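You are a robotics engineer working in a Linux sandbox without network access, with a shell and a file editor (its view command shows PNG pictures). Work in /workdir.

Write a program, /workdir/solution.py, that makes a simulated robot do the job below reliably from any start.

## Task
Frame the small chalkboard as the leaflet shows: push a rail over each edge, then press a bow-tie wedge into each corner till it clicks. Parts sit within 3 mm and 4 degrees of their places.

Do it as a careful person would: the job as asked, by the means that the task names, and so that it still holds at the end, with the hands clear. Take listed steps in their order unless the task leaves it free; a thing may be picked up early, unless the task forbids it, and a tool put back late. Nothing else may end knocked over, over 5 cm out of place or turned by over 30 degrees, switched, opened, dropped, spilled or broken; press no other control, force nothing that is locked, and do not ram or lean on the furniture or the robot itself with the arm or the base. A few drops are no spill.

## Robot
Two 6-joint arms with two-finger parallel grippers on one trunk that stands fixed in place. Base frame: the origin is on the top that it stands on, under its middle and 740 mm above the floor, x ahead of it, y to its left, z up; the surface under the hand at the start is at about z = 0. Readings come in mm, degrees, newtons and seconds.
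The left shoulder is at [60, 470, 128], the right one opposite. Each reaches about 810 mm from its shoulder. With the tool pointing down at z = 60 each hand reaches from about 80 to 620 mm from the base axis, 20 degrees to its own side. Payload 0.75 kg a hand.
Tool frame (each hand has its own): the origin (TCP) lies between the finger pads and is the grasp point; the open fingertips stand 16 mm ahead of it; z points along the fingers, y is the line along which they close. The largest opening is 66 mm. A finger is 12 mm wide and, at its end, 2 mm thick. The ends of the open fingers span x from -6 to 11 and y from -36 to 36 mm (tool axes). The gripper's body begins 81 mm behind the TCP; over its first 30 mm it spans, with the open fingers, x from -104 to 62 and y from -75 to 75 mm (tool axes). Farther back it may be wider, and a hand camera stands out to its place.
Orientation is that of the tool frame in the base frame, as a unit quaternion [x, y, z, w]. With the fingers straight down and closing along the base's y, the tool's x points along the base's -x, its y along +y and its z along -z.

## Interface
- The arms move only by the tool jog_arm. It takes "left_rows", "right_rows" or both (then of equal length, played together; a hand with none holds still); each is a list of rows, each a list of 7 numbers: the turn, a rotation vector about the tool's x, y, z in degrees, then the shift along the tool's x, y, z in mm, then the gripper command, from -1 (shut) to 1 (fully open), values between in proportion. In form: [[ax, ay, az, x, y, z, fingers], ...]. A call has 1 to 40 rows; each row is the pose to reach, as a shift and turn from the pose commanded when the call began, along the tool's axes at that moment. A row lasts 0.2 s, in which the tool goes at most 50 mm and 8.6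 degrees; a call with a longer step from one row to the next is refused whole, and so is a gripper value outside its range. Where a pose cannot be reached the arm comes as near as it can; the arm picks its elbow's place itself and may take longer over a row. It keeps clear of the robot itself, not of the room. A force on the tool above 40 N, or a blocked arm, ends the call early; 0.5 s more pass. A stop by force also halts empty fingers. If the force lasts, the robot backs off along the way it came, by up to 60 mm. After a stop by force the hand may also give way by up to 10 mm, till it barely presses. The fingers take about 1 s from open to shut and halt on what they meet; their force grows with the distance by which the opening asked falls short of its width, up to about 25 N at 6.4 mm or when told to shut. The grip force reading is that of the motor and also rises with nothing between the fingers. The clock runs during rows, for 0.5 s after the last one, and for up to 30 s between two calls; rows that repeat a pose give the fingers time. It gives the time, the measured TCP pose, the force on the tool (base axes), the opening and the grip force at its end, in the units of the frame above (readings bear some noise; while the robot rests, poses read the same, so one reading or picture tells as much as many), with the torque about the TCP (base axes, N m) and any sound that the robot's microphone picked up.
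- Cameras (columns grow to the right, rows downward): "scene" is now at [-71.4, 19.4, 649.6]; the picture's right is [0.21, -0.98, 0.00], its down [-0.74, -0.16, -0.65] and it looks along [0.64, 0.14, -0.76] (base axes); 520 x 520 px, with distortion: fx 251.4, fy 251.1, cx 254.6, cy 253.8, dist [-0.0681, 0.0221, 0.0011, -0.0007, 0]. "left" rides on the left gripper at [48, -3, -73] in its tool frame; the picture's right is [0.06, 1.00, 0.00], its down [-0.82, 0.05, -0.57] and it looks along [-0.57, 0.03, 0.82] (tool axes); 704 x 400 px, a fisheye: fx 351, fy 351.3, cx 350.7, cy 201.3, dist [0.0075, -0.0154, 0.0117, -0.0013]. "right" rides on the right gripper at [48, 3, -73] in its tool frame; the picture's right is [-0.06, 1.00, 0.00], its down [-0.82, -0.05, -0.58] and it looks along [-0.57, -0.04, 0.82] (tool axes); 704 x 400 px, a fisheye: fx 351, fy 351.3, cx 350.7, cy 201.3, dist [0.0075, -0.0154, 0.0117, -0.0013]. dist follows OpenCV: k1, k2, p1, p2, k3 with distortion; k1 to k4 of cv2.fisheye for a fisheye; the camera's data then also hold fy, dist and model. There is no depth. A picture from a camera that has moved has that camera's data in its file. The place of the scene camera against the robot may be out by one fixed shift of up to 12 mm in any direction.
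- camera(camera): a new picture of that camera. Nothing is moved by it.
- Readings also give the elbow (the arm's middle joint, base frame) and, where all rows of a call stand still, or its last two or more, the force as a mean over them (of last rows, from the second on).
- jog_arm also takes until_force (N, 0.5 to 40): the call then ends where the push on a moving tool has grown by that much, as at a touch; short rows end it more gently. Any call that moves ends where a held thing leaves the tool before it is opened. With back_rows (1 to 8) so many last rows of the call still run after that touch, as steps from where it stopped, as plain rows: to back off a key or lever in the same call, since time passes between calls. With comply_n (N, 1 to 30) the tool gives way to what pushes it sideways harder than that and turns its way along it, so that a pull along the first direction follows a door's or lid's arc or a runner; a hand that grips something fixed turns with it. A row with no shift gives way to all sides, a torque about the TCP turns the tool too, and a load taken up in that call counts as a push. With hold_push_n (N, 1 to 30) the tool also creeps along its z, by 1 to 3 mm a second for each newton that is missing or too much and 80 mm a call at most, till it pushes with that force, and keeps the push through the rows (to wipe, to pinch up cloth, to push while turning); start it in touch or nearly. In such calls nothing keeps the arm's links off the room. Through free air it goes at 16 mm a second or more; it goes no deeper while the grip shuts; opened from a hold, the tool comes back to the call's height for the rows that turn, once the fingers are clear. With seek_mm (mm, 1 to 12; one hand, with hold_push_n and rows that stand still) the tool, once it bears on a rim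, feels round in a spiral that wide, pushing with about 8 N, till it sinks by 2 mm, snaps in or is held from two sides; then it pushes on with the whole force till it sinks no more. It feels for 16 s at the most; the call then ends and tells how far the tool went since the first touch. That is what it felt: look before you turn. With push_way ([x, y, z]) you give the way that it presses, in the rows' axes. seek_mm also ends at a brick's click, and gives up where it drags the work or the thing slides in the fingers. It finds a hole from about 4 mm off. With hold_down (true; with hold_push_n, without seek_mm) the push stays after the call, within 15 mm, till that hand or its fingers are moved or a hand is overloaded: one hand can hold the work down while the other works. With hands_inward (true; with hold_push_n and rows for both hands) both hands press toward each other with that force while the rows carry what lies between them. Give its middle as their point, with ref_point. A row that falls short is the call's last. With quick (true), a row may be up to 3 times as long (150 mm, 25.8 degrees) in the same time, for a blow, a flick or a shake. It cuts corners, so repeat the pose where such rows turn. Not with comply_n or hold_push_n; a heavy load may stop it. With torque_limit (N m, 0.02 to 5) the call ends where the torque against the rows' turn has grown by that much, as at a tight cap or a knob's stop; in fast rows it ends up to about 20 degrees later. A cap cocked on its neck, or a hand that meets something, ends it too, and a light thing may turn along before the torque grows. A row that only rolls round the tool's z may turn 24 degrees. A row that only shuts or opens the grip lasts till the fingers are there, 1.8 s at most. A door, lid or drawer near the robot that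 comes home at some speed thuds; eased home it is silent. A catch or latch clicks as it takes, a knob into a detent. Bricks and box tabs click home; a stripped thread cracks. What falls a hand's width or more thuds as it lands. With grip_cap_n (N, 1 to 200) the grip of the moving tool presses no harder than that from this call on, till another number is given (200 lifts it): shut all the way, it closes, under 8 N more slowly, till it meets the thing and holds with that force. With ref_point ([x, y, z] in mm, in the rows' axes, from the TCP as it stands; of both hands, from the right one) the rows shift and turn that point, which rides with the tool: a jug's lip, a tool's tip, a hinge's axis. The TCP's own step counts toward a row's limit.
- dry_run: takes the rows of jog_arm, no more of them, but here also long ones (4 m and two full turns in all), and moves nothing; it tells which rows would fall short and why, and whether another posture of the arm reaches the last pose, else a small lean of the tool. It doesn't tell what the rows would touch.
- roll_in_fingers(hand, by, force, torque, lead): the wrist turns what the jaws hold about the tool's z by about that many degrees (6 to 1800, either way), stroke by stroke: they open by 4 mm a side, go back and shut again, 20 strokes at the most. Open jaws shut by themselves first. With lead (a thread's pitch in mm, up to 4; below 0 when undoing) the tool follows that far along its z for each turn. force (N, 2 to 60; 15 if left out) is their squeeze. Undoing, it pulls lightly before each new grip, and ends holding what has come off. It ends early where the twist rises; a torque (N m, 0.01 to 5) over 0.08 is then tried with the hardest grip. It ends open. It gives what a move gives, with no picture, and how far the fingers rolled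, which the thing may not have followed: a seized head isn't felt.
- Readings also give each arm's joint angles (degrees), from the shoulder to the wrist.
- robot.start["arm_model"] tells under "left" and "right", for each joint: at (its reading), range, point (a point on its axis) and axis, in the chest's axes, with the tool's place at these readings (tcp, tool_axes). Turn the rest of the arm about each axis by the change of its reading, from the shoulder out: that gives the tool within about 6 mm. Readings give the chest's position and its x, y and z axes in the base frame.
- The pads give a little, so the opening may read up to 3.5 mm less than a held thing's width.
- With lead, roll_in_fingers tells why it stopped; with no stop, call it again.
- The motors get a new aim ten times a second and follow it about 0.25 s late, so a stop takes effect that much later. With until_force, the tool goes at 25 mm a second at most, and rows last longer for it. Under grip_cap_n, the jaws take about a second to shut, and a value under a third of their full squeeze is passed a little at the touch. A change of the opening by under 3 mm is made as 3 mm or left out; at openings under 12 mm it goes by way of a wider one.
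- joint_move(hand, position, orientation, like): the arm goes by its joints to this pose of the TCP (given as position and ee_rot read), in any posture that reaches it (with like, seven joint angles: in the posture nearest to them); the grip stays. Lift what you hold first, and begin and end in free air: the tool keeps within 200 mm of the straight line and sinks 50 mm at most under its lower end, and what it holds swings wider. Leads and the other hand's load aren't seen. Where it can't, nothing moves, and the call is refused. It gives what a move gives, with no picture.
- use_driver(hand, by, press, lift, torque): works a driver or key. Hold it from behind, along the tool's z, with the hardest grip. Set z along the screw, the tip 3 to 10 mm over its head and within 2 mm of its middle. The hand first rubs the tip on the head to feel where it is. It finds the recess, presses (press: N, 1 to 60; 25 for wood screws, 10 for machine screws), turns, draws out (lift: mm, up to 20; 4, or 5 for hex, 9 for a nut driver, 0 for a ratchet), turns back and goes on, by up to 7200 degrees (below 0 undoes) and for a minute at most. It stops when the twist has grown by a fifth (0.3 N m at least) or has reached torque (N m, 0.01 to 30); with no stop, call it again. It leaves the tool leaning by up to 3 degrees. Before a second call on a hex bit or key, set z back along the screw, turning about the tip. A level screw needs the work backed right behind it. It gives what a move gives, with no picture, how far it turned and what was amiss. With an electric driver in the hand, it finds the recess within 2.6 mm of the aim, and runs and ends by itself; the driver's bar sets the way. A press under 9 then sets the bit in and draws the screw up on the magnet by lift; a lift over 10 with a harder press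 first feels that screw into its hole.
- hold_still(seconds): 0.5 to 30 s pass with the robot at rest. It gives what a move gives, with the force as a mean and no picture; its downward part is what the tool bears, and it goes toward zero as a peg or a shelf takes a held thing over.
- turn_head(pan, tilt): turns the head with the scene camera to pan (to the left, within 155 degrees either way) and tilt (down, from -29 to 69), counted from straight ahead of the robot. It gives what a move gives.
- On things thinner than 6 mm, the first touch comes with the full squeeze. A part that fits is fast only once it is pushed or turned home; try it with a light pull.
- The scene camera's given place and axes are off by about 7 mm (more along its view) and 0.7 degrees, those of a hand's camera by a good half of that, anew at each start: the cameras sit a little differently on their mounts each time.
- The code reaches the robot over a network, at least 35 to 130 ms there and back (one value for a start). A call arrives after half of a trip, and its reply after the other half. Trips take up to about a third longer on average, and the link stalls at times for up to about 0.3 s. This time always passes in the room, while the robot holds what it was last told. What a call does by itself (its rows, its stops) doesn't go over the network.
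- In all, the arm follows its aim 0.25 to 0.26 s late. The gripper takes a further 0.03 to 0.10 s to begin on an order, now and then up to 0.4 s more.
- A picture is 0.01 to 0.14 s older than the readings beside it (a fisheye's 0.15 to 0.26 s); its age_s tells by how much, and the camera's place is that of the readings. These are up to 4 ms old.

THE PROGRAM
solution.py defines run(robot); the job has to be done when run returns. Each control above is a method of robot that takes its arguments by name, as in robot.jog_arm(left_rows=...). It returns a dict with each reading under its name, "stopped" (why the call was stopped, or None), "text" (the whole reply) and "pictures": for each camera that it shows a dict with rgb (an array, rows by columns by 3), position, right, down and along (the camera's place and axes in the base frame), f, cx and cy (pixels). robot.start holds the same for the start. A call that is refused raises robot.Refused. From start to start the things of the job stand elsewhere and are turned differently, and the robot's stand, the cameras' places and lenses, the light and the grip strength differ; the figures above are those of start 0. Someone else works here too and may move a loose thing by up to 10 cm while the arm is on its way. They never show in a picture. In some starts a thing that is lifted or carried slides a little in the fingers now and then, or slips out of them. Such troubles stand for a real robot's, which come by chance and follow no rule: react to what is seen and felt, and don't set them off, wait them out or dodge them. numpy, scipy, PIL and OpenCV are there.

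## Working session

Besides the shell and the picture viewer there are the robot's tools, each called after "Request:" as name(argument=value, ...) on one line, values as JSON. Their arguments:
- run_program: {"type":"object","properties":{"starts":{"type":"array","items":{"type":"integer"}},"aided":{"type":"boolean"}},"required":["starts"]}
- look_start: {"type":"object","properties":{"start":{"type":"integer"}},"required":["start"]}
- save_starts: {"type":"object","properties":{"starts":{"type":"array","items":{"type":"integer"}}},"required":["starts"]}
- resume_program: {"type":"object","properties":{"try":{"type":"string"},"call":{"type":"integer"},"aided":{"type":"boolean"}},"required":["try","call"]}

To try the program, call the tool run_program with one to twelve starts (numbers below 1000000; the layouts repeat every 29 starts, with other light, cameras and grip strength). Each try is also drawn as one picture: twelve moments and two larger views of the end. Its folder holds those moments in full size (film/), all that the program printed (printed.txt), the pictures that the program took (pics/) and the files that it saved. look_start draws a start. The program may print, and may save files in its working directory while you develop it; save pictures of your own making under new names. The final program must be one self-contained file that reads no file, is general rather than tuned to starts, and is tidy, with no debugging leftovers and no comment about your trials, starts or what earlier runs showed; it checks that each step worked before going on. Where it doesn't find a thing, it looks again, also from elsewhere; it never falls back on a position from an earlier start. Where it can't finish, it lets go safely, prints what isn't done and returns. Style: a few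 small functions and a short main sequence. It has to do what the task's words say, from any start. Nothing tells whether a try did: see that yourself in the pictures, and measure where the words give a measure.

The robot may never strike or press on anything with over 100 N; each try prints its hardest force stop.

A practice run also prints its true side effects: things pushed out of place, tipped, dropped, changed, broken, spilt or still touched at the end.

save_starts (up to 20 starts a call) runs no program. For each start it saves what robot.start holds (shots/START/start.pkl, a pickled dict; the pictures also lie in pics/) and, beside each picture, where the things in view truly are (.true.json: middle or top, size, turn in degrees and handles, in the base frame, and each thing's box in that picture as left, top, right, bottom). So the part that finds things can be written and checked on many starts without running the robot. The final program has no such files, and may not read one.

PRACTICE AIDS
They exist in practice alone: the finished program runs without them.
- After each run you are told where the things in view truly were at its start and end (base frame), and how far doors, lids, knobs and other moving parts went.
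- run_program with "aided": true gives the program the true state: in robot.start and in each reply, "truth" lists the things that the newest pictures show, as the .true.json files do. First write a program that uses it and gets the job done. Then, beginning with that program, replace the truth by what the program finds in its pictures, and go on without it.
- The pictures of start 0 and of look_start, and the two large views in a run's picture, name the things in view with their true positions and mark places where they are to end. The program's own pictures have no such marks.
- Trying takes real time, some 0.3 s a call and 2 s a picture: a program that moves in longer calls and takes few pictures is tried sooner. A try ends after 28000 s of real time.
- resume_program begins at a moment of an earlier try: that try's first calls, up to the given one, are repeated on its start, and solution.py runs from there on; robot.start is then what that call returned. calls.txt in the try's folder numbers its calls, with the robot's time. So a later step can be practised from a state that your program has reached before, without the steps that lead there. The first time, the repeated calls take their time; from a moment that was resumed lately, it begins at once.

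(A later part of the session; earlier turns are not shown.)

```bash
cd /workdir; cat src/e_arm.py src/f_finding.py
```

```text
# ---------------------------------------------------------------- arms

def short_steps(poses):
    """The poses after the first, with more put in where a step is too long for one row."""
    for (p0, R0), (p1, R1) in zip(poses, poses[1:]):
        spin = rotvec(R1 @ R0.T)
        n = int(max(norm(p1 - p0) / 48, norm(spin) / 8.3)) + 1
        yield from ((p0 + (p1 - p0) * k, turn(spin * k) @ R0) for k in np.arange(1, n + 1) / n)


class Arm(Eye):
    """An arm with its camera. Poses are true ones: the readings plus the calibrated errors."""

    def __init__(self, world, name):
        self.world, self.robot, self.name = world, world.robot, name
        self.side = 1 if name == 'left' else -1
        # Errors of the six joints, of the shoulder's place, and of the camera's place and axes.
        self.slot = world.add([2.5] * 6 + [3.0] * 2 + [3.0, 3.0, 7.0] + [0.5] * 3)
        self.grip, self.holding, self.calibrated = 1.0, False, False
        self.read(self.robot.start)
        self.command = self.reading
        picture = Picture(self.robot.start['pictures'][name])
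        p, R = self.reading
        self.mount = np.array([47.6, -2.9 * self.side, -73.1]), R.T @ picture.R

    def read(self, reply):
        self.reply = reply
        self.reading = (np.array(reply[self.name + '_position'], float),
                        Rotation.from_quat(reply[self.name + '_ee_rot']).as_matrix())
        self.q = inverse(self.side, *self.reading)
        self.width = reply[self.name + '_gripper_width']
        self.force = np.array(reply[self.name + '_ft_force'], float)
        self.world.clicks += 'snap' in reply.get('text', '')

    def pose_at(self, q, x=None):
        errors = (self.world.x if x is None else x)[self.slot]
        p, R = forward(self.side, q + errors[:6])
        return p + on_mat(errors[6:]), R

    def pose(self, x=None):
        return self.pose_at(self.q, x)

    def joints(self, p, R):
        """The joint readings at which the tool is truly at this pose."""
        errors = self.world.x[self.slot]
        return inverse(self.side, p - on_mat(errors[6:]), R) - errors[:6]

    def camera_in_hand(self, x=None):
        errors = (self.world.x if x is None else x)[self.slot]
        t, M = self.mount
        return t + M @ errors[8:11], M @ turn(errors[11:])

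    def camera(self, x=None):
        (p, R), (t, M) = self.pose(x), self.camera_in_hand(x)
        return p + R @ t, R @ M

    def picture(self, data=None):
        """A picture from the hand with the fingers masked."""
        picture = Picture(data or self.robot.camera(camera=self.name)['pictures'][self.name])
        picture.p, picture.R = self.camera()
        t, M = self.camera_in_hand()
        for sign in (-1, 1):
            h = self.width / 2
            root = [(x, sign * (h + y), z) for x, y, z in
                    [(18, 27, -30), (22, 60, -42), (10, 150, -50), (-40, 150, -50), (-30, 7, -50), (-20, 9, -70)]]
            picture.hide((np.array(finger_tip(sign, self.width) + root) - t) @ M, 4)
        return picture

    def find_fingers(self, pictures):
        """Calibrates the camera's place on the hand by the open fingertips."""
        world = self.world
        picture = Picture({**pictures[0], 'rgb': np.max([data['rgb'] for data in pictures], 0)})

        def placed(x):
            t, M = self.camera_in_hand(x)
            return [(FINGERS, M.T, M.T @ (x[-3:] - t))]

        x, cov, share, _ = fit(picture, placed, np.append(world.x, np.zeros(3)),
                               block_diag(world.cov, 0.1 * np.eye(3)), 36)
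        if share > 0.4:
            world.x, world.cov = x[:-3], cov[:-3, :-3]
        return share > 0.4

    @staticmethod
    def friction(q):
        """How far each joint rests from its command after rising and after falling angles."""
        lever = (ry(q[1]) @ UPPER_ARM)[0] / FOREARM
        return np.array([[-0.1, -0.7 + 0.7 * lever, -0.48, -0.15, -0.22, -0.18],
                         [0.1, 0.9 + 1.3 * lever, 0.44, 0.15, 0.3, 0.22]])

    def rows(self, poses):
        p0, R0 = self.command
        return [[*rotvec(R0.T @ R).tolist(), *(R0.T @ (p - p0)).tolist(), self.grip] for p, R in poses]

    @property
    def aim(self):
        return inverse(self.side, *self.command)

    def send(self, aims, **options):
        """Commands joint angles as they are; tells whether the arm went through all of them."""
        poses = list(short_steps([self.command] + [forward(self.side, aim) for aim in aims]))
        for k in range(0, len(poses), 40):
            self.read(self.robot.jog_arm(**{self.name + '_rows': self.rows(poses[k:k + 40])}, **options))
            if self.reply['stopped'] or 'out of reach' in self.reply['text']:
                self.command = self.reading
                if 'left the tool' in self.reply['text']:
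                    self.holding = False
                    raise Trouble('a part slipped out of the fingers')
                return False
            self.command = poses[k:k + 40][-1]
        return True

    def path(self, goals, step):
        """Joint readings along straight lines through the goals (p, R)."""
        p0, q0, path = self.pose()[0], self.q, []
        for p, R in goals:
            q1 = self.joints(p, R)
            n = int(max(norm(p - p0) / step, abs(q1 - q0).max() * 5 / step)) + 1
            path += [self.joints(p0 + (p - p0) * k, self.pose_at(q0 + (q1 - q0) * k)[1])
                     for k in np.arange(1, n + 1) / n]
            p0, q0 = p, q1
        return path

    def at_ease(self, q):
        """The command under which the joints stay at q with nothing pulling on them."""
        return q - self.friction(q).mean(0)

    def move(self, *goals, step=25.0, until_force=None):
        """Goes through the goals with each joint's friction allowed for.

        A move in free air ends at ease, and its miss corrects what is taken to be the robot's command."""
        start = last = self.q
        lag, aims = self.q - self.aim, []
        for q in self.path(goals, step):
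            needed = np.where(q > last, *self.friction(q))
            moves = abs(q - last) > 0.05 + 0.1 * abs(needed - lag)
            lag, last = np.where(moves, needed, lag), np.where(moves, q, last)
            aims.append(last - lag)
        if until_force:
            self.send(aims + aims[-1:], until_force=until_force)
        elif self.send(aims + 3 * aims[-1:] + [self.at_ease(last)]):
            self.command = forward(self.side, self.aim + 0.4 * np.clip(self.q - last, -1, 1) * (last != start))

    def reach(self, p, R, within):
        """Goes to a pose in free air, and corrects what it misses by."""
        for _ in range(4):
            self.move((p, R), step=10)
            if norm((self.pose()[0] - p) * [1, 1, 0.4]) < within:
                return
        raise Trouble(f'the {self.name} hand does not get where it is to go')

    def line_up(self, point, target, within):
        """Turns the wrist till bowing the shoulder would take a point of the hand through a target.

        The joints stick in short moves, so each correction takes a run-up and ends at ease."""
        def place(q):
            p, R = self.pose_at(q)
            return p + R @ point

        joints = np.eye(6)[[1, 3, 4]]
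        for _ in range(10):
            rates = np.array([place(self.q + 0.1 * joint) - place(self.q) for joint in joints]) / 0.1
            turns = np.linalg.solve(rates.T, target - place(self.q))
            off = (abs(turns) * norm(rates) > within) * [0, 1, 1]
            if not off.any():
                return
            aim = self.aim + 0.7 * (turns * off) @ joints
            self.send([aim + k * off @ joints for k in (-1.3, -1.3, -1.3, -0.5, 0.25, 0.25, 0.25, 0.25, 0, 0)])

    def bow(self, step, count):
        """Lowers the hand by the shoulder alone, on a line that friction cannot bend. Yields after each step."""
        shoulder = np.eye(6)[1]
        self.send([self.aim + shoulder * (self.q - self.aim - self.friction(self.q)[0])])
        for _ in range(count):
            yield
            if not self.send(3 * [self.aim + step * shoulder]):
                break
        yield

    def ease(self):
        self.send(2 * [self.at_ease(self.q)])

    def open_to(self, width):
        self.grip = float(width / 33 - 1)
        self.send(4 * [self.aim])
        self.holding = self.width > width + 5

    def effort(self, p, R):
        """How awkward a pose is: inf out of reach, high near obstacles and near the arm's limits."""
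        q = self.joints(p, R)
        if not (q[1] < 67 and 35 < q[2] < 173 and 12 < q[4] < 122 and abs(q[3]) < 85 and abs(q[5]) < 170):
            return np.inf
        points = np.vstack([HAND_POINTS, self.load.points()]) if self.load else HAND_POINTS
        points = p + points @ R.T
        crowding = np.maximum(0, 18 - self.world.room.clearance(points))
        too_low = np.maximum(0, 36 - points[:len(HAND_POINTS), 2][HAND_POINTS[:, 2] < -50])
        return (crowding**2).sum() / 18 + too_low.sum() + 0.3 * max(0, 55 - q[2])

    def can_reach(self, p, R):
        """Asks the robot whether the arm would stay clear of itself at a pose."""
        rows = self.rows([forward(self.side, q) for q in self.path([(p, R)], 400)])
        return f'row {len(rows)}' not in self.robot.dry_run(**{self.name + '_rows': rows})['text']

    def travel(self, p, R):
        """Goes to a pose in free air, by way of open space where the hand or its load needs room to turn."""
        p0, R0 = self.pose()
        open_space = np.array([250.0, 200.0 * self.side, max(p0[2], p[2])])
        routes = [[(p0 + k * (open_space - p0), R0), (p + j * (open_space - p), R), (p, R)]
                  for k in (0, 0.3, 0.7) for j in (0, 0.3, 0.7)]

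        def cost(route):
            poses = [self.pose_at(q) for q in self.path(route, 70)]
            return max(min(self.effort(*pose), 999) for pose in poses) + 0.3 * len(poses)

        self.move(*min(routes, key=cost))
        if norm(self.pose()[0] - p) > 20:
            raise Trouble(f'the {self.name} arm did not get where it was to go')

    def park(self):
        p, R = self.pose()
        goal = np.array([250.0, 480.0, 290.0] if self.side > 0 else [240.0, -380.0, 260.0])
        if norm(p - goal) > 30:
            drawn_back = p - 0.1 * on_mat(p - SHOULDER * [1, self.side, 1])
            self.move((on_mat(p, max(p[2], 55)), R), (on_mat(drawn_back, max(p[2], 170)), R), (goal, DOWN))


# ---------------------------------------------------------------- finding the parts

def tool_axes(yaw, lean):
    """Fingers down and leaning away from the camera's side, which faces the direction yaw."""
    return rz(yaw) @ ry(-lean) @ DOWN


def view(arm, target, yaw, lean, distance):
    """A picture of a point from some distance, or None if the arm cannot get there."""
    R = tool_axes(yaw, lean)
    p = target - R @ (distance * ry(-22) @ UP + arm.mount[0])
    if arm.effort(p, R) < 10 and arm.can_reach(p, R):
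        arm.travel(p, R)
        return arm.picture()


def facing(arm, point):
    return bearing(point[:2] - (SHOULDER * [1, arm.side, 1])[:2])


def calibrate(arm):
    """Finds the arm's errors from its fingertips and from several views of the board."""
    world, good = arm.world, 0
    arm.open_to(66)
    if not arm.find_fingers([world.robot.start['pictures'][arm.name], arm.picture().data]):
        raise Trouble(f'the {arm.name} camera does not show the fingers')
    if arm is world.left:
        views = [(0, 0, 270), (-50, 0, 230), (-110, 0, 230), (-160, 0, 240), (-60, 15, 230), (50, -10, 230)]
    else:
        ahead = facing(arm, world.board.pose)
        views = [(ahead, 30, 380), (ahead - 28, 25, 330), (ahead + 28, 25, 330), (ahead, 10, 300)]
    for yaw, lean, distance in views:
        picture = view(arm, on_mat(world.board.pose, 10), yaw, lean, distance)
        good += bool(picture and arm.measure(picture, 36 if good < 2 else 16))
    if good < 2:
        raise Trouble(f'the {arm.name} camera does not find the board')
    arm.calibrated = True


def use(arm):
    """Gets an arm ready for work, with the other one out of its way."""
    (arm.world.right if arm is arm.world.left else arm.world.left).park()
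    if not arm.calibrated:
        calibrate(arm)
    return arm


def find_board(world):
    world.right.park()
    world.left.park()
    for pan, tilt in HEAD_VIEWS:
        picture = world.head.picture(pan, tilt)
        score, pose = next(search(picture, BOARD, np.array([330, 150]), 400, cell=3))
        if score > 0.55:
            world.board = Part(world, BOARD, [*pose[:2], wrap(pose[2], 90)])
            world.head.measure(picture, 4)
            world.room = Room(picture, [world.board])
            use(world.left)
            return
    raise Trouble('the board was not found')


def pictures_of_mat(world):
    """Pictures from the head and then, for as long as more are asked for, from the hands."""
    for pan, tilt in HEAD_VIEWS:
        yield world.head.picture(pan, tilt)
    for arm, x, y in [(world.left, 350, 100), (world.left, 450, 400), (world.left, 250, 350), (world.left, 320, 600),
                      (world.left, 170, 100), (world.right, 250, -180), (world.right, 470, -170)]:
        target = np.array([x, y, 0.0])
        yield view(use(arm), target, facing(arm, target), 0, 300)


def survey(world):
    """Finds all the loose parts anew."""
    world.right.park()
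    world.left.park()
    earlier = world.loose()
    world.parts = [part for part in world.parts if part not in earlier]
    for k, picture in enumerate(filter(None, pictures_of_mat(world))):
        for shape, least in (RAIL, 0.55), (WEDGE, 0.15):
            missing = 4 - sum(part.shape is shape for part in world.parts)
            matches = search(picture, shape, np.array([330, 170]), 520, world.parts, cell=3)
            for _, pose in itertools.islice(itertools.takewhile(lambda m: m[0] > least, matches), missing):
                same = [part for part in earlier if part.shape is shape and norm((part.pose - pose)[:2]) < 8]
                if same:
                    world.parts.append(same[0])
                else:
                    Part(world, shape, pose)
        if k == 0:
            world.room = Room(picture, world.parts)
        if len(world.parts) == 9:
            return
    raise Trouble('not all parts were found')


def look(arm, part):
    """Measures a part from close by; tells whether it lies as it was thought to."""
    world, picture, before = arm.world, arm.picture(), part.pose
    if not arm.measure(picture, 10, part):
        spin = 12 if part.shape is RAIL else 90
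        score, pose = next(search(picture, part.shape, before, 24, world.others(part),
                                  (before[2] - spin, before[2] + spin + 1), 1.5))
        for along in (0, -10, 10):
            part.put(shifted(pose, along, 0), 3)
            if score > 0 and arm.measure(picture, 10, part):
                break
        else:
            part.put(before, 3)
            raise Trouble('a part is not where it was')
    if part is world.stray:
        world.stray = None
    return norm((part.pose - before)[:2]) < 8 and abs(wrap(part.pose[2] - before[2])) < 12
```

```bash
cd /workdir; cat src/g_handling.py src/h_fallen.py
```

```text
# ---------------------------------------------------------------- handling a part

def holds(yaws, height):
    """Tool poses in a part's frame with the fingertips at a height, and how little each is liked."""
    for yaw, lean in itertools.product(yaws, (0, 10, -10, 20, -20, 30, -30)):
        M = tool_axes(yaw, lean)
        pad = UP * (height - 3 * M[2, 2] + 5 * abs(M[2, 0]))
        yield (pad - M @ (TIP - 3 * UP), M), 0.2 * abs(lean)


HOLDS = {RAIL: list(holds((0, 180), 5)), WEDGE: list(holds((90, 270), 4))}
WIDTH = {RAIL: 36, WEDGE: 28}
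OPENING = {RAIL: 43, WEDGE: 38}


def tool_pose(pose, hold, z):
    """Where the tool is when it holds a part whose underside is at height z."""
    return on_mat(pose, z) + rz(pose[2]) @ hold[0], rz(pose[2]) @ hold[1]


def hover(p, R):
    return p + 15 * UP - 35 * R[:, 2], R


class Load:
    """A part between the fingers."""

    def __init__(self, arm, part, axes, origin):
        self.arm, self.part, self.taken_at, self.origin = arm, part, arm.pose(), origin
        self.play, self.rocking = 0.8, 1.0
        p, R = arm.pose()
        self.R, self.t = R.T @ axes, R.T @ (origin - p)

    def height(self):
        p, R = self.arm.pose()
        return (p + R @ self.t)[2]

    def hold(self):
        return -self.R.T @ self.t, self.R.T

    def pose(self):
        p, R = self.arm.pose()
        return np.append((p + R @ self.t)[:2], bearing((R @ self.R)[:, 0]))

    def points(self):
        return self.part.shape.points[::12] @ self.R.T + self.t

    def slid(self, x):
        return turn(x[3:]) @ self.R, TIP + turn(x[3:]) @ (self.t - TIP) + x[:3]

    def seen(self, x=np.zeros(6)):
        (R, t), (eye, M) = self.slid(x), self.arm.camera_in_hand()
        return self.part.shape, M.T @ R, M.T @ (t - eye)

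    def measure(self, picture):
        """Finds how the part sits in the fingers now: it can slide downward and rock between them."""
        down = self.arm.pose()[1][2]
        leeway = block_diag(self.play**2 * np.eye(3) + np.outer(down, down) / self.play,
                            np.diag([1, self.rocking**2, 1]))
        x, _, share, _ = fit(picture, lambda x: [self.seen(x)], np.zeros(6), leeway, 16)
        self.play, self.rocking = 0.2, 1.0
        if share < 0.25:
            raise Trouble('a part slipped in the fingers')
        self.R, self.t = self.slid(x)
        if (self.points() - TIP)[:, 2].min() > -5:
            raise Trouble('a part has slid to the fingertips')


def strain(arm, p, R, opening, near):
    """How awkward it is to bring the opened fingers down to a pose between the parts near it."""
    cost = arm.effort(p, R)
    if cost == np.inf:
        return cost
    fingers = p + np.array([(x, sign * (opening / 2 + y), z) for x in (-4, 12) for sign in (-1, 1)
                            for y, z in ((2, 17), (5, 10), (10, 0))]) @ R.T
    return max(cost, arm.effort(*hover(p, R))) + sum(4 * max(0, 3 - other.distance(fingers).min()) for other in near)


def strains(arm, part, pose, z):
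    """For each hold, how awkward it is with the part at this pose."""
    near = [other for other in arm.world.loose() if other is not part and other.distance(on_mat(pose)) < 50]
    return np.array([strain(arm, *tool_pose(pose, hold, z), OPENING[part.shape], near)
                     for hold, _ in HOLDS[part.shape]])


def ways(arm, part, goals, z, raised=0.0):
    """(cost, arm, hold, goal) of each way to take a part to one of the goals at height z."""
    taking = strains(arm, part, part.pose, part.z + raised)
    return [(cost + dislike, arm, hold, goal) for goal in goals if taking.min() < np.inf
            for cost, (hold, dislike) in zip(taking + strains(arm, part, goal, z + raised), HOLDS[part.shape])]


def free_spots(world, part):
    """Poses on the mat, clear of the frame and of all else, those between the two arms first."""
    places = grid_around((230, 20), 480, 32).reshape(-1, 2)
    for place in sorted(places[places[:, 0] > 100], key=lambda place: norm(place - [210, 0])):
        for yaw in range(0, 360, 45 if part.shape is RAIL else 30):
            pose = np.append(place, yaw)
            points = part.points(pose)[::6] * [1, 1, 0] + 8 * UP
            if (not covered(points, BOARD, world.board.pose, 72).any() and world.room.clearance(points).min() > 30
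                    and all(other.distance(points).min() > 25 for other in world.others(part))):
                yield pose


def detours(world, part, goals, z):
    """Ways to a free spot from which the left hand can take a part on to the goals."""
    left, found = world.left, []
    later = np.array([dislike for _, dislike in HOLDS[part.shape]])
    later = later + np.min([strains(left, part, goal, z) for goal in goals] or [0], 0)
    for spot in itertools.islice(free_spots(world, part), 150):
        onward = min(later + strains(left, part, spot, 0))
        if onward < min(later) + 8:
            found += [(cost + onward + 12, *way) for arm in (left, world.right)
                      for cost, *way in ways(arm, part, [spot], 0)]
        if found and min(way[0] for way in found) < min(later) + 16:
            break
    return found


def easiest(options, part, z, raised=0.0):
    """The arm, hold and goal of the cheapest way that keeps the robot clear of itself."""
    for cost, arm, hold, goal in sorted(options, key=lambda way: way[0])[:60]:
        if (cost < 150 and use(arm).can_reach(*tool_pose(part.pose, hold, part.z + raised))
                and arm.can_reach(*tool_pose(goal, hold, z + raised))):
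            return arm, hold, goal
    raise Trouble('a part is out of reach')


def go_over(arm, part, hold):
    """Brings the open hand over a part; tells whether that lies as it was thought to."""
    use(arm).travel(*hover(*tool_pose(part.pose, hold, part.z)))
    arm.open_to(OPENING[part.shape])
    return look(arm, part)


def grasp(arm, p, R, width):
    arm.reach(p + 20 * UP, R, within=1.8)
    arm.move((p, R), step=5, until_force=18)
    if norm(arm.pose()[0] - p) > 4:
        raise Trouble('the fingers met something beside a part')
    arm.open_to(0)
    if abs(arm.width - width + 1) > 3:
        raise Trouble('the fingers missed a part')


def take(arm, part, axes, origin):
    """Lifts the part that the fingers have closed on. It counts as astray till it is seen to lie well again."""
    arm.load, arm.world.stray = Load(arm, part, axes, origin), part
    arm.world.parts = arm.world.others(part)
    lift(arm)


def lift(arm):
    p, R = arm.pose()
    arm.move((p + 15 * UP, R), hover(p, R), step=10)


def carry(arm, goal, z):
    """Brings what the hand holds over a goal and sees how it sits in the fingers."""
    arm.travel(*hover(*tool_pose(goal, arm.load.hold(), z)))
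    picture = arm.picture()
    arm.load.measure(picture)
    return picture


def release(arm, z=0.0):
    """Opens the fingers and takes the hand up."""
    part = arm.load.part
    part.put(arm.load.pose(), 1.5)
    arm.open_to(arm.width + 6)
    part.z, arm.load = z, None
    arm.world.allow_shift(0.7)
    lift(arm)


def set_down(arm, p, R):
    arm.reach(p + 27 * UP, R, within=2)
    arm.move((p - UP, R), step=5, until_force=18)
    if arm.pose()[0][2] > p[2] + 5:
        raise Trouble('something is in the way of a part')
    release(arm)


def fetch(world, part, goals, z, arms):
    """Picks a part up for one of the goals, first moving it to a free spot if need be.

    Gives the arm and the goal. Without goals the part is only moved out of the way."""
    for _ in range(8):
        options = [way for arm in arms for way in ways(arm, part, goals, z)]
        if min([way[0] for way in options] + [99]) > 14:
            options += detours(world, part, goals, z)
        arm, hold, goal = easiest(options, part, z)
        if not go_over(arm, part, hold):
            continue
        grasp(arm, *tool_pose(part.pose, hold, 0), WIDTH[part.shape])
        take(arm, part, rz(part.pose[2]), on_mat(part.pose))
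        arm.load.measure(arm.picture())
        if any(goal is final for final in goals):
            return arm, goal
        carry(arm, goal, 0)
        set_down(arm, *tool_pose(goal, arm.load.hold(), 0))
        look(arm, part)
        if not goals:
            return None
    raise Trouble('a part could not be picked up')


# ---------------------------------------------------------------- parts that have fallen

def middle(shape):
    return UP * shape.pieces[..., 2].max() / 2


def cover(shape, R, t, grid, views):
    """How much of its own colour, less all else, a shape with its middle at t covers in some views of the mat."""
    corners, cell, total = (shape.pieces - middle(shape)) @ R.T + t, grid[0, 1, 0] - grid[0, 0, 0], 0
    for eye, colour in views:
        shadows = (eye + (corners - eye) * eye[2] / (eye[2] - corners[..., 2:]))[..., :2]
        mask = np.zeros(colour.shape, np.uint8)
        for shadow in np.int32((shadows - grid[0, 0]) * 16 / cell):
            cv2.fillConvexPoly(mask, cv2.convexHull(shadow), 1, shift=4)
        total += cv2.mean(colour, mask)[0] * cv2.countNonZero(mask) * cell**2
    return total / len(views)


def match_freely(shape, pictures, centre):
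    """The axes and middle of a shape that may lie any way up near centre, or None."""
    size, rng = norm(shape.pieces).max(), np.random.default_rng(0)
    grid = grid_around(centre, 110, 2)
    blobs = {z: np.mean([cv2.blur(np.nan_to_num(picture.from_above(shape.material, grid, z)), (7, 7))
                         for picture in pictures], 0) for z in (8, 16, 24, 32)}
    z = max(blobs, key=lambda z: blobs[z].max())
    t = on_mat(grid.reshape(-1, 2)[blobs[z].argmax()], z)
    grid = grid_around(t, 2 * size + 25, 0.4 + size / 100)
    views = [(picture.p, np.nan_to_num(picture.from_above(shape.material, grid, 0) - 0.5)) for picture in pictures]
    rests = [np.eye(3), rx(90), ry(90)] if shape is WEDGE else [np.eye(3)]
    guesses = [(0, rz(yaw) @ rest, t) for rest in rests for yaw in range(0, 180 if shape is WEDGE else 360, 30)]
    for keep, steps, spread in (6, 120, 1), (3, 300, 0.5), (1, 600, 0.2):
        for k, (best, R, t) in enumerate(guesses):
            for _ in range(steps):
                step = spread * rng.standard_cauchy(6).clip(-6, 6) * (rng.random(6) < 0.4)
                guess = R @ turn(step[:3] * [6, 100 / size, 100 / size]), t + R @ (step[3:] * [size / 10, 1.5, 1.5])
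                score = cover(shape, *guess, grid, views)
                if score > best and guess[1][2] < 45:
                    best, (R, t) = score, guess
            guesses[k] = best, R, t
        guesses = sorted(guesses, key=lambda guess: -guess[0])[:keep]
    score, R, t = guesses[0]
    return (R, t) if score > 0.2 * cv2.contourArea(np.float32(shape.footprint)) else None


def stud_seen(pictures, t, normal):
    """Above zero if the wedge's face with this normal is seen to bear the brass stud, below zero if not."""
    votes = 0
    for picture in pictures:
        if normal @ (picture.p - t) > 0.3 * norm(picture.p - t):
            spot = t + 7 * normal + (np.dstack([grid_around((0, 0), 3, 0.5), np.zeros((13, 13))])) @ picture.R.T
            wood = np.nan_to_num(sample(picture.maps['wood'], picture.pixels((spot - picture.p) @ picture.R)))
            votes += 1 if wood.mean() > 0.05 else -1
    return votes


def locate(arm, part):
    """Looks from three sides for a part that has fallen near its last place; gives its axes and origin, or None."""
    world, target, pictures = arm.world, on_mat(part.pose, 15), []
    arm.open_to(66)
    for side in (0, 100, -100, 50, -50, 150, -150):
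        picture = view(arm, target, facing(arm, target) + side, 8, 210 if part.shape is WEDGE else 280)
        if picture:
            arm.measure(picture, 16)
            picture.p, picture.R = arm.camera()
            for other in world.parts:
                if other.shape is part.shape:
                    picture.hide((other.points() - picture.p) @ picture.R, 2)
            pictures.append(picture)
        if len(pictures) == 3:
            break
    found = len(pictures) > 1 and match_freely(part.shape, pictures, target)
    if found:
        R, t = found
        if part.shape is WEDGE and stud_seen(pictures, t, -R[:, 2]) > stud_seen(pictures, t, R[:, 2]):
            R = R @ rx(180)
        return R, t - R @ middle(part.shape)


def grips(shape, R, origin):
    """Tool poses and widths for taking a part by its middle, however it lies."""
    widths = {1: 36, 2: 22} if shape is RAIL else {0: 28, 1: 13}
    for (axis, width), sign, lean in itertools.product(widths.items(), (1, -1), (0, 16, -16, 32, -32)):
        across = sign * R[:, axis]
        if abs(across[2]) < 0.65:
            M = rz(bearing(across) - 90) @ rx(np.degrees(np.arcsin(across[2]))) @ tool_axes(0, lean)
            yield origin + R @ middle(shape) - M @ (TIP - 2.5 * UP), M, width


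def lay_flat(arm, part, axes, origin):
    """Takes a part that lies askew to a free spot, and rights it as far as the wrist can."""
    world, options = arm.world, []
    spots = list(itertools.islice(free_spots(world, part), 48))
    tilts = [about(angle) for about in (rx, ry) for angle in range(-180, 180, 5)]
    for p, R, width in grips(part.shape, axes, origin):
        taking = strain(arm, p, R, width + 9, world.parts)
        tilt = max((tilt for tilt in tilts if (tilt @ axes.T @ R)[2, 2] < -0.82), key=lambda tilt: tilt[2, 2])
        lowest = (part.shape.points @ tilt.T)[:, 2].min()
        hold = tilt @ axes.T @ (p - origin) - lowest * UP, tilt @ axes.T @ R
        left_over = np.degrees(np.arccos(tilt[2, 2]))
        for spot in spots if taking < np.inf else []:
            put = tool_pose(spot, hold, 0)
            radial = abs(np.sin(np.radians(bearing(put[1][:, 1]) - facing(arm, spot))))
            cost = taking + arm.effort(*put) + 0.5 * left_over + 0.1 * (width < 20) * 30 + 5 * radial * (left_over > 45)
            options.append((cost, p, R, width, put))
    for cost, p, R, width, put in sorted(options, key=lambda option: option[0])[:40]:
        if cost < 150 and arm.can_reach(p, R) and arm.can_reach(*put):
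            arm.travel(*hover(p, R))
            arm.open_to(width + 11)
            grasp(arm, p, R, width)
            take(arm, part, axes, origin)
            arm.travel(*hover(*put))
            return set_down(arm, *put)
    raise Trouble('a fallen part is out of reach')


def recover(world):
    """Finds the part that is astray and lays it flat on the mat, unless it sits in a socket."""
    part = world.stray
    world.wedges = {corner: wedge for corner, wedge in world.wedges.items() if wedge is not part}
    for _ in range(6):
        world.parts = world.others(part)
        world.allow_shift(2)
        arm = use(world.left if norm(part.pose[:2] - SHOULDER[:2]) < 640 else world.right)
        found = locate(arm, part)
        if not found:
            world.stray = None
            return
        axes, origin = found
        pose, upright = np.append(origin[:2], bearing(axes[:, 0])), axes[2, 2] > 0.975
        sockets = [c for c in world.rails if len(world.rails) == 4 and norm((pose - world.socket(c))[:2]) < 3.5]
        if upright and (origin[2] < 3.5 or sockets and origin[2] < RAIL_TOP - 2):
            part.put(pose, 3)
            part.z, world.stray = SOCKET_FLOOR * bool(sockets), None
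            world.wedges.update({corner: part for corner in sockets})
            return
        lay_flat(arm, part, axes, origin)
    raise Trouble('a fallen part could not be laid flat')
```

```bash
cd /workdir; cat src/i_job.py src/j_main.py; cat dev/hooks.py
```

```text
# ---------------------------------------------------------------- the job

EDGES = (270, 0, 90, 180)
HEAD_VIEWS = [(0, 55), (25, 55), (-25, 55), (0, 42)]
STANDOFF = 14
OVER_BOARD = 7.5
RAIL_TOP, SOCKET_FLOOR, WEDGE_TOP = 22, 13, 27


def slide_home(world, edge, shift=None):
    """Grips a rail above the board's level and pushes it over its edge, or on by a shift (x, y)."""
    rail = world.rails[edge]
    arm, hold, _ = easiest(ways(world.left, rail, [world.home(edge)], 0, OVER_BOARD), rail, 0, OVER_BOARD)
    rail.put(rail.pose, 1.5)
    go_over(arm, rail, hold)
    goal = np.zeros(3) if shift is None else relative(rail.pose + [*shift, 0], world.home(edge)) * [1, 1, 0]
    grasp(arm, *tool_pose(rail.pose, hold, OVER_BOARD), WIDTH[RAIL])
    load, twist = Load(arm, rail, rz(rail.pose[2]), on_mat(rail.pose)), 0
    for _ in range(5):
        rail.put(load.pose(), 0.7)
        arm.measure(arm.picture(), 6, rail)
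        load = Load(arm, rail, rz(rail.pose[2]), on_mat(rail.pose, load.height()))
        off = relative(rail.pose, world.home(edge)) - goal
        if norm(off * [1, 1, 1.6]) < 0.6:
            break
        if off[1] < -4:
            arm.move(tool_pose(world.home(edge, 2), load.hold(), -0.5), step=2, until_force=20)
        else:
            aim = shifted(world.home(edge), *goal[:2], twist)
            arm.move(tool_pose(aim, load.hold(), 0.3), step=1, until_force=20)
            twist = np.clip(twist - relative(load.pose(), world.home(edge))[2], -2, 2)
    rail.put(load.pose(), 0.7)
    world.allow_shift(0.5)
    arm.open_to(OPENING[RAIL])
    lift(arm)
    look(arm, rail)
    if off_home(world, edge) > 2.5:
        raise Trouble('a rail did not go over its edge')


def off_home(world, edge):
    return norm(relative(world.rails[edge].pose, world.home(edge)) * [1, 1, 1.6])


def fit_rail(world, edge):
    if edge not in world.rails:
        survey(world)
        place = world.home(edge, STANDOFF)
        in_the_way = [part for part in world.loose() if covered(part.points(), RAIL, place, 18).any()]
        rail = min(world.loose(RAIL), key=lambda part: (part not in in_the_way, part.pose[1]))
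        for part in in_the_way:
            if part is not rail:
                fetch(world, part, [], 0, [])
        arm, _ = fetch(world, rail, [place], 0, [world.left, world.right])
        arm.measure(carry(arm, place, 0), 6)
        set_down(arm, *tool_pose(world.home(edge, STANDOFF), arm.load.hold(), 0))
        look(arm, rail)
        world.rails[edge] = rail
    slide_home(world, edge)


def mismatch(world, corner):
    """How badly the two halves of a socket fit each other; a wedge goes in up to about 1."""
    across, along, _ = relative(*world.pockets(corner))
    return max(abs(across) / 2.2, abs(along) / 1.3)


def close_corner(world, corner):
    """Looks at a socket from close by, and shifts the rail that is still free till the halves meet."""
    arm, edge = use(world.left), (corner + 90) % 360
    for _ in range(3):
        socket = world.socket(corner)
        views = [(arm.effort(*tool_pose(socket, hold, RAIL_TOP)) + dislike, hold) for hold, dislike in HOLDS[WEDGE]]
        arm.travel(*hover(*tool_pose(socket, min(views, key=lambda option: option[0])[1], RAIL_TOP)))
        arm.open_to(OPENING[WEDGE])
        world.allow_shift(1.5)
        arm.measure(arm.picture(), 10)
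        if mismatch(world, corner) < 0.85 or edge == EDGES[0]:
            return
        if corner == EDGES[0] and off_home(world, corner) > 2:
            slide_home(world, corner)
        else:
            one, other = world.pockets(corner)
            slide_home(world, edge, (one - other)[:2])


def lower_wedge(arm, goal):
    """Lowers the wedge in the hand so gently that it hardly bears on the rim; tells whether it went in."""
    load = arm.load
    arm.reach(*tool_pose(goal, load.hold(), RAIL_TOP + 10), within=3)
    arm.line_up(load.t, on_mat(goal, RAIL_TOP), 0.35)
    for _ in arm.bow(0.2, 20):
        if load.height() < RAIL_TOP - 3 or arm.force[2] > 6:
            break
        if load.height() > RAIL_TOP + 5:
            arm.line_up(load.t, on_mat(goal, RAIL_TOP), 0.45)
    arm.ease()
    return load.height() < RAIL_TOP - 1.8


def insert(arm, corner, goal):
    """Sets the wedge in the hand into a socket."""
    world = arm.world
    for aim in [(0, 0), (0, 0), (0, 0), (0, 0.5), (0, -0.5), (0.5, 0), (-0.5, 0)]:
        world.allow_shift(1)
        arm.measure(carry(arm, goal, RAIL_TOP), 6)
        if mismatch(world, corner) > 1.2:
            raise Trouble('the rails do not meet in a corner')
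        socket = world.socket(corner)
        goal = shifted(socket, *aim, 180 * (abs(wrap(goal[2] - socket[2])) > 90))
        if lower_wedge(arm, goal):
            return release(arm, SOCKET_FLOOR)
        arm.load.rocking = 4
        lift(arm)
    raise Trouble('a wedge does not go into its socket')


def press(world, wedge):
    """Presses a wedge down with a fingertip on each half, harder and harder till it clicks."""
    arm, hold, _ = easiest(ways(world.left, wedge, [wedge.pose], wedge.z), wedge, wedge.z)
    go_over(arm, wedge, hold)
    R, top = tool_pose(wedge.pose, hold, 0)[1], on_mat(wedge.pose, WEDGE_TOP)
    lowest = TIP - [np.clip(30 * R[2, 0], -5, 5), 0, 0]
    arm.open_to(13)
    arm.reach(top + 9 * UP - R @ lowest, R, within=3)
    arm.line_up(lowest, top, 0.8)
    for _ in arm.bow(0.3, 30):
        if world.clicks >= len(world.wedges):
            break
    arm.ease()
    lift(arm)
    world.allow_shift(1)
    wedge.put(wedge.pose, 1)
    if world.clicks < len(world.wedges):
        world.stray = wedge
        raise Trouble('a wedge did not click')


def fit_wedge(world, corner):
    if corner not in world.wedges:
        close_corner(world, corner)
        survey(world)
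        socket = world.socket(corner)
        wedge = min(world.loose(WEDGE), key=lambda part: norm(part.pose[:2] - [330, 330]))
        arm, goal = fetch(world, wedge, [socket, socket + [0, 0, 180]], RAIL_TOP - 6, [world.left])
        insert(arm, corner, goal)
        world.wedges[corner] = wedge
    press(world, world.wedges[corner])


def let_go(arm):
    """Puts back what the hand still holds and takes the hand away."""
    if arm.load:
        with contextlib.suppress(Trouble):
            if arm.holding:
                lift(arm)
                p, R = arm.load.taken_at
                p = p + (arm.load.origin - R @ arm.load.t - p) * UP
                arm.travel(*hover(p, R))
                set_down(arm, p, R)
    if arm.load:
        arm.load.part.put(arm.load.pose(), 5)
        arm.load = None
    if arm.width < 40:
        arm.open_to(arm.width + 5)
    arm.park()


def attempt(world, step, *arguments):
    """Does a step; after trouble it lets go, finds what went astray and begins the step again."""
    for tries_left in range(7, -1, -1):
        try:
            if world.stray:
                recover(world)
            return step(world, *arguments)
        except Trouble:
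            let_go(world.right)
            let_go(world.left)
            if not tries_left:
                raise


def run(robot):
    world = World(robot)
    steps = [('find the board', find_board)]
    steps += [(f'push on rail {k + 1}', fit_rail, edge) for k, edge in enumerate(EDGES)]
    steps += [(f'press in wedge {k + 1}', fit_wedge, corner) for k, corner in enumerate(EDGES)]
    try:
        while steps:
            attempt(world, *steps[0][1:])
            steps.pop(0)
        world.left.park()
        print('The chalkboard is framed.')
    except (Trouble, robot.Refused) as trouble:
        print(f'Gave up: {trouble}. Not done: ' + ', '.join(step[0] for step in steps))

import pickle, time
np.set_printoptions(precision=2,suppress=True,linewidth=200)
LOG=[];MOV=[];TAG=[''];DEPTH=[0];OUT=open('trace.txt','w');WORLD=[None];NCALL=[0]
def note(*a):
    print(f'{NCALL[0]:3d}','  '*DEPTH[0],*a,file=OUT,flush=True)
_fit=fit
def fit(*a):
    global LAST
    LAST=_fit(*a); return LAST
_picture=Arm.picture
def picture(self,data=None):
    P=_picture(self,data); d=dict(P.data); d['png']=cv2.imencode('.jpg',d.pop('rgb')[...,::-1],[1,97])[1]
    W=self.world; nm={BOARD:'B',RAIL:'R',WEDGE:'W'}
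    LOG.append(dict(arm=self.name,data=d,reply={k:v for k,v in self.reply.items() if k not in('pictures','truth','arm_model')},x=W.x.copy(),cov=np.float32(W.cov),cam=(P.p,P.R),tag=TAG[0],call=NCALL[0],
        parts=[(nm[p.shape],p.slot,p.z) for p in W.parts],load=self.load and (nm[self.load.part.shape],self.load.R,self.load.t),after=[])); return P
Arm.picture=picture
def fmt(v):
    if isinstance(v,Part): return {BOARD:'B',RAIL:'R',WEDGE:'W'}[v.shape]+str(v.pose)
    if isinstance(v,Arm): return v.name
    if isinstance(v,(World,Picture,Head,Load)): return ''
    if isinstance(v,tuple) and len(v)==2 and np.shape(v[1])==(3,3):
        M=v[1]@DOWN; return f'{v[0]}y{bearing(M[:,0]):.0f}l{np.degrees(np.arcsin(M[2,0])):.0f}s{np.degrees(np.arcsin(M[2,1])):.0f}'
    if np.shape(v) == (3,3) if isinstance(v,np.ndarray) else False:
        M=v@DOWN; return f'y{bearing(M[:,0]):.0f}l{np.degrees(np.arcsin(M[2,0])):.0f}s{np.degrees(np.arcsin(M[2,1])):.0f}'
    if isinstance(v,(list,tuple)): return '('+' '.join(map(fmt,v[:4]))+')' if len(v)<9 else f'<{len(v)}>'
    if isinstance(v,float): return f'{v:.2f}'
    return str(v)
def traced(name):
    f=globals().get(name)
    if f is None: return
    def g(*a,**k):
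        note(name,*map(fmt,a)); DEPTH[0]+=1; old=TAG[0]; TAG[0]=name; t=time.process_time()
        try: r=f(*a,**k)
        except Exception as e:
            note('!!',name,repr(e)); raise
        finally: DEPTH[0]-=1; TAG[0]=old
        if name=='locate': note(' ->',r and (r[0].round(2).tolist(),r[1]),'%.1fs'%(time.process_time()-t))
        if name in('easiest','look','detours','lower_wedge'): note(' ->',fmt(r),'%.1fs'%(time.process_time()-t))
        if name=='survey': note(' ->',*map(fmt,a[0].parts),'%.1fs'%(time.process_time()-t))
        return r
    globals()[name]=g
for n in 'calibrate survey look detours easiest grasp carry release set_down fetch slide_home fit_rail fit_wedge insert lower_wedge press let_go recover locate lay_flat close_corner'.split(): traced(n)
_measure=Eye.measure
def measure(self,picture,reach,part=None):
    r=_measure(self,picture,reach,part); W=self.world; parts=[part or W.board]+W.frame()
    note('measure',r,np.array(LAST[2:]),fmt(parts[0]),'jit %.2f %.2f'%(norm(LAST[0][-6:-3]),norm(LAST[0][-3:])),*([W.x[self.slot][:8]] if TAG[0]=='calibrate' else []),
       *([relative(W.rails[e].pose,W.home(e)) for e in W.rails] if TAG[0] in('slide_home','close_corners','insert') or part in W.rails.values() else []))
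    if len(W.rails)==4 and TAG[0] in('insert','close_corner'): note('   gaps',*[relative(*W.pockets(c)) for c in EDGES])
    if LOG and isinstance(self,Arm):
        LOG[-1]['x1']=LAST[0].copy(); LOG[-1]['parts1']=[({BOARD:'B',RAIL:'R',WEDGE:'W'}[p.shape],p.slot,p.z) for p in dict.fromkeys(parts+W.parts)]
    return r
_move=Arm.move
def move(self,*goals,**k):
    q0=self.q; c0=inverse(self.side,*self.command); _move(self,*goals,**k); r=not self.reply['stopped']; p,R=self.pose()
    MOV.append(dict(arm=self.name,q0=q0,c0=c0,goals=[self.joints(*g) for g in goals],q=self.q,cmd=inverse(self.side,*self.command),tag=TAG[0],load=bool(self.load),call=NCALL[0],ok=r,F=self.force))
    if TAG[0] in('grasp','slide_home','set_down','insert','lower_wedge','press','fit_wedge') or not r: note('. move',r,'z %.1f'%goals[-1][0][2],'miss',p-goals[-1][0],rotvec(R@goals[-1][1].T),'F',self.force)
    return r
Arm.move=move
_lu=Arm.line_up; _bow=Arm.bow; AIMED=[None]
def lateral(self):
    point,target=AIMED[0]; pl=lambda q:(lambda p,R:p+R@point)(*self.pose_at(q)); a=pl(self.q); d=pl(self.q+.1*np.eye(6)[1])-a
    return np.append((a+d*(target[2]-a[2])/d[2]-target)[:2],a[2]).round(1)
def lu(self,point,target,within):
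    AIMED[0]=point,target; n=NCALL[0]; _lu(self,point,target,within)
    if NCALL[0]>n or within<.4: note('. lined up',NCALL[0]-n,lateral(self))
def bow(self,*a):
    out=[]
    try:
        for _ in _bow(self,*a): out.append('%s F%.0f'%(lateral(self),self.force[2])); yield
    finally: note('. bow',*out[-7:],'n',len(out))
Arm.line_up=lu; Arm.bow=bow
Eye.measure=measure
_lm=Load.measure
def lm(self,picture):
    try: return _lm(self,picture)
    finally:
        note('load',np.array(LAST[2:]),LAST[0],'w',self.arm.width); LOG[-1]['load1']=(LOG[-1]['load'][0],self.R,self.t)
Load.measure=lm
def extra(r): return [l for l in r['text'].split('\n') if l and not l.startswith(('left_','right_','chest','head','time_s','left joints','right joints','stops so'))]
class Spy:
    def __init__(s,r): s._r=r; s.start=r.start; s.Refused=r.Refused
    def __getattr__(s,n):
        def g(*a,**k):
            NCALL[0]+=1; r=getattr(s._r,n)(*a,**k)
            if n in('jog_arm','hold_still','joint_move'):
                e=[l[:60] for l in extra(r) if not l.startswith(('stopped','mean','the force'))]
                if e or r['stopped']: note('  #',(r['stopped'] or '')[:90],e)
            return r
        return g
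def truth(robot,names=('rail','board','wedge')):
    r=robot.camera(camera='scene')
    note('truth',[(t['name'][-4:],*map(int,t['centre']),int(t['yaw']),t['tilt']) for t in r.get('truth',[]) if t['name'].endswith(names)])
def snapshot(world,name):
    W=world; keep=W.robot; objs=[W,W.left,W.right]
    for o in objs: o.robot=None
    for A in objs[1:]: A.reply={k:v for k,v in A.reply.items() if k not in('pictures','truth','arm_model')}
    def enc(o):
        if isinstance(o,Shape): return ('shape',{BOARD:'BOARD',RAIL:'RAIL',WEDGE:'WEDGE'}[o])
        if isinstance(o,type) and o.__name__ in('World','Arm','Head','Part','Room','Load'): return ('shape',o.__name__)
    class P(pickle.Pickler):
        def persistent_id(s,o): return enc(o)
    import io,zlib
    free=W.room.free; W.room.free=np.int8(np.clip(free,-100,100).round()); grid=W.room.grid; W.room.grid=grid[:1,:1]
    b=io.BytesIO(); P(b,2).dump((W,NCALL[0])); open(name+'.snap','wb').write(zlib.compress(b.getvalue())); W.room.free=free; W.room.grid=grid
    for o in objs: o.robot=keep
    note('SNAP',name)
def unsnap(robot):
    import io,zlib,base64
    class U(pickle.Unpickler):
        def persistent_load(s,k): return globals()[k[1]]
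    W,NCALL[0]=U(io.BytesIO(zlib.decompress(base64.b64decode(SNAP)))).load(); W.room.free=np.float32(W.room.free)
    for o in (W,W.left,W.right): o.robot=robot
    for k,v in dict(stray=None,clicks=0).items(): W.__dict__.setdefault(k,v)
    for A in (W.left,W.right): A.__dict__.setdefault('holding',False)
    return W
_run=globals().get('run')
def run(robot):
    try: (globals().get('main') or _run)(Spy(robot))
    finally: pickle.dump(LOG,open('log.pkl','wb')); pickle.dump(MOV,open('mov.pkl','wb')); print('cpu',time.process_time(),'calls',NCALL[0],'pics',len(LOG))
```

```bash
cd /workdir; ls; ls dev; cat dev/sum.py dev/low.py dev/v.py dev/sub.py dev/mksnap.sh dev/e14.py dev/e11.py build.sh; ls tries 2>/dev/null | tail -20
```

```text
__pycache__
build.sh
dev
pics
runs
shots
solution.py
src
start0
base.py
cal5.pkl
cal5b.pkl
ctl0.py
e1.py
e10.py
e11.py
e12.py
e13.py
e14.py
e2.py
e3.py
e4.py
e5.py
e6.py
e7.py
e8.py
e9.py
fit0.py
hooks.py
k1.py
kin0.py
kin1.py
l3.png
l5.png
l9.png
lay.py
lay2.py
lay3.py
lib.py
lint.py
low.py
m1.png
m2.png
mksnap.sh
mont.py
sc0.png
sc12.png
sc24.png
snap.py
sub.py
sum.py
t1.py
t10.py
t11.py
t12.py
t13.py
t14.py
t15.py
t16.py
t17.py
t18.py
t19.py
t2.py
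t20.py
t21.py
t22.py
t23.py
t24.py
t25.py
t26.py
t3.py
t4.py
t5.py
t6.py
t7.py
t8.py
t9.py
v.py
vis0.py
"""sum.py run: a short account of each try of a run"""
import sys,glob,re
for d in sorted(sum((glob.glob(f'/workdir/runs/{int(r):03d}_*') for r in sys.argv[1:]),[])):
    T=open(d+'/trace.txt').read().split('\n'); print('==',d[14:],open(d+'/printed.txt').read().strip().replace('\n',' | ')[-220:])
    out=[];last=None
    for i,l in enumerate(T):
        w=l.split()
        if len(w)<2: continue
        if w[1] in('fit_rail','fit_wedge'): out.append(f'\n  {w[0]} {w[1][4:]} {w[2]}:')
        elif w[1]=='!!':
            m=l.split(None,3)[3]
            if not T[i-1].split()[1:2]==['!!']: out.append(f'[{w[0]} {w[2]} {m[9:-2] if m.startswith("Trouble") else m}]')
        elif w[1] in('detours','lay_flat','locate','slide_home','press'): out.append(w[1][:6])
        elif w[1]=='grasp' and w[2]=='right': out.append('R')
        elif w[1]=='lower_wedge': out.append('low')
        elif w[1]=='load':
            z=float(re.findall(r'\[([^\]]*)\]',l)[1].split()[2])
            if abs(z)>1.8: out.append(f'slid{z:.0f}')
        elif w[1]=='#' and 'snap' not in l: out.append(f'#{w[0]} '+l.split('#')[1].strip()[:60]+';')
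        elif w[1]=='#': out.append('snap F'+re.findall(r'F(-?\d+)',T[i+1])[-1] if 'bow' in T[i+1] else 'snap?')
    print(' '.join(out))
"""low.py run [starts]: each lowering of a wedge"""
import sys,glob,re
for d in sorted(glob.glob(f'/workdir/runs/{int(sys.argv[1]):03d}_*')):
    if len(sys.argv)>2 and d.split('start')[1] not in sys.argv[2:]: continue
    T=open(d+'/trace.txt').read().split('\n'); print('==',d[14:]); c=0; on=False
    for l in T:
        w=l.split(); B=re.findall(r'\[([^\]]*)\]',l)
        if len(w)<2: continue
        if w[1]=='fit_wedge': c=(270,0,90,180).index(int(w[2]))
        if w[1]=='gaps': gap=' '.join(B[c].split())
        if w[1]=='load': ld=' '.join(B[1].split()[2::2])
        if w[1]=='lower_wedge': on=True; n0=int(w[0]); lean=''
        if on and w[1]=='.' and w[2]=='bow': b=re.findall(r'\[([^\]]*)\] (F-?\d+)',l)[-4:]
        if on and w[1]=='->': on=False; print(n0,int(w[0])-n0,'c',c,'gap',gap,'| ld',ld,'|',*[','.join(x.split())+f for x,f in b],w[2])
"""v.py run calls... [sc=1] [base=map] [crop=x0,y0,x1,y1] [cols=2] [before]"""
from lib import *
import mont
opt=dict(a.split('=') for a in sys.argv if '=' in a); calls=[int(a) for a in sys.argv[2:] if a.isdigit()]
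ims=[]; sc=float(opt.get('sc',1))
for l in getlog(sys.argv[1]):
    if l['call'] in calls:
        W,A,P=restore(l,'before' not in sys.argv)
        for base in opt.get('base','').split(','):
            im=overlay(P,[] if 'raw' in sys.argv else seen(A,W.parts,W.jit),sc,base=base or None)
            if 'crop' in opt:
                x0,y0,x1,y1=[int(int(v)*sc) for v in opt['crop'].split(',')]; im=im[y0:y1,x0:x1].copy()
            cv2.putText(im,f"{l['call']} {l['tag']}",(5,15),0,.5,(0,255,255),1); ims.append(im)
mont.mont(ims,'/workdir/dev/m1.png',int(opt.get('cols',2)))
def sub(f,a,b,n=1):
    f='/workdir/'+f; s=open(f).read(); assert s.count(a)==n,(f,a,s.count(a)); open(f,'w').write(s.replace(a,b))
def block(f,first,last,new):
    """replace from 'first' up to (not including) 'last'"""
    f='/workdir/'+f; s=open(f).read(); assert s.count(first)==1,(f,first,s.count(first)); i=s.index(first); j=s.index(last,i+1) if last else len(s); open(f,'w').write(s[:i]+new+s[j:])
#!/bin/bash
echo "SNAP='$(base64 -w0 $1)'" > /workdir/dev/snap.py
def main(robot):
    world=unsnap(robot); survey(world); socket=world.socket(180)
    wedge=min(world.loose(WEDGE),key=lambda part: norm(part.pose[:2]-[330,330]))
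    arm,goal=fetch(world,wedge,[socket,socket+[0,0,180]],RAIL_TOP-6,[world.left]); load=arm.load
    for corner in (180,90,270):
        socket=world.socket(corner)
        flip=min((0,180),key=lambda f:arm.effort(*tool_pose(socket+[0,0,f],load.hold(),22)))
        G=lambda: world.socket(corner)+[0,0,flip]
        def st(): return '%s h%.1f'%(relative(load.pose(),G()),load.height())
        def remeasure(name):
            a=st(); t=load.t.copy(); P=arm.picture(); load.measure(P); world.allow_shift(.3); arm.measure(P,4)
            print('  ',NCALL[0],name,a,'->',st(),'dt',load.t-t,'jit',LAST[0][-6:-3])
        for rep in range(3):
            world.allow_shift(1); arm.measure(carry(arm,G(),RAIL_TOP),6)
            print(corner,NCALL[0],'gap',relative(*world.pockets(corner)),'hold',load.hold()[0],'tilt',(arm.pose()[1]@load.R)[2,:2]*57)
            arm.reach(*tool_pose(G(),load.hold(),RAIL_TOP+8),within=3)
            arm.line_up(load.t,on_mat(G(),RAIL_TOP),.5); remeasure('near')
            arm.line_up(load.t,on_mat(G(),RAIL_TOP),.35)
            for _ in arm.bow(.2,20):
                if load.height()<RAIL_TOP-3.5 or arm.force[2]>6: break
                if load.height()>RAIL_TOP+5: arm.line_up(load.t,on_mat(G(),RAIL_TOP),.45)
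            print('   end',st(),arm.force); arm.ease(); remeasure('low ')
            load.rocking=3; lift(arm)
    let_go(arm)
def main(robot):
    world=unsnap(robot)
    for corner in EDGES:
        attempt(world,fit_wedge,corner); truth(robot)
    world.left.park()
#!/bin/bash
cd /workdir; cat src/[a-y]_*.py "$@" > solution.py; python -m py_compile solution.py && wc -l solution.py
python dev/lint.py
```

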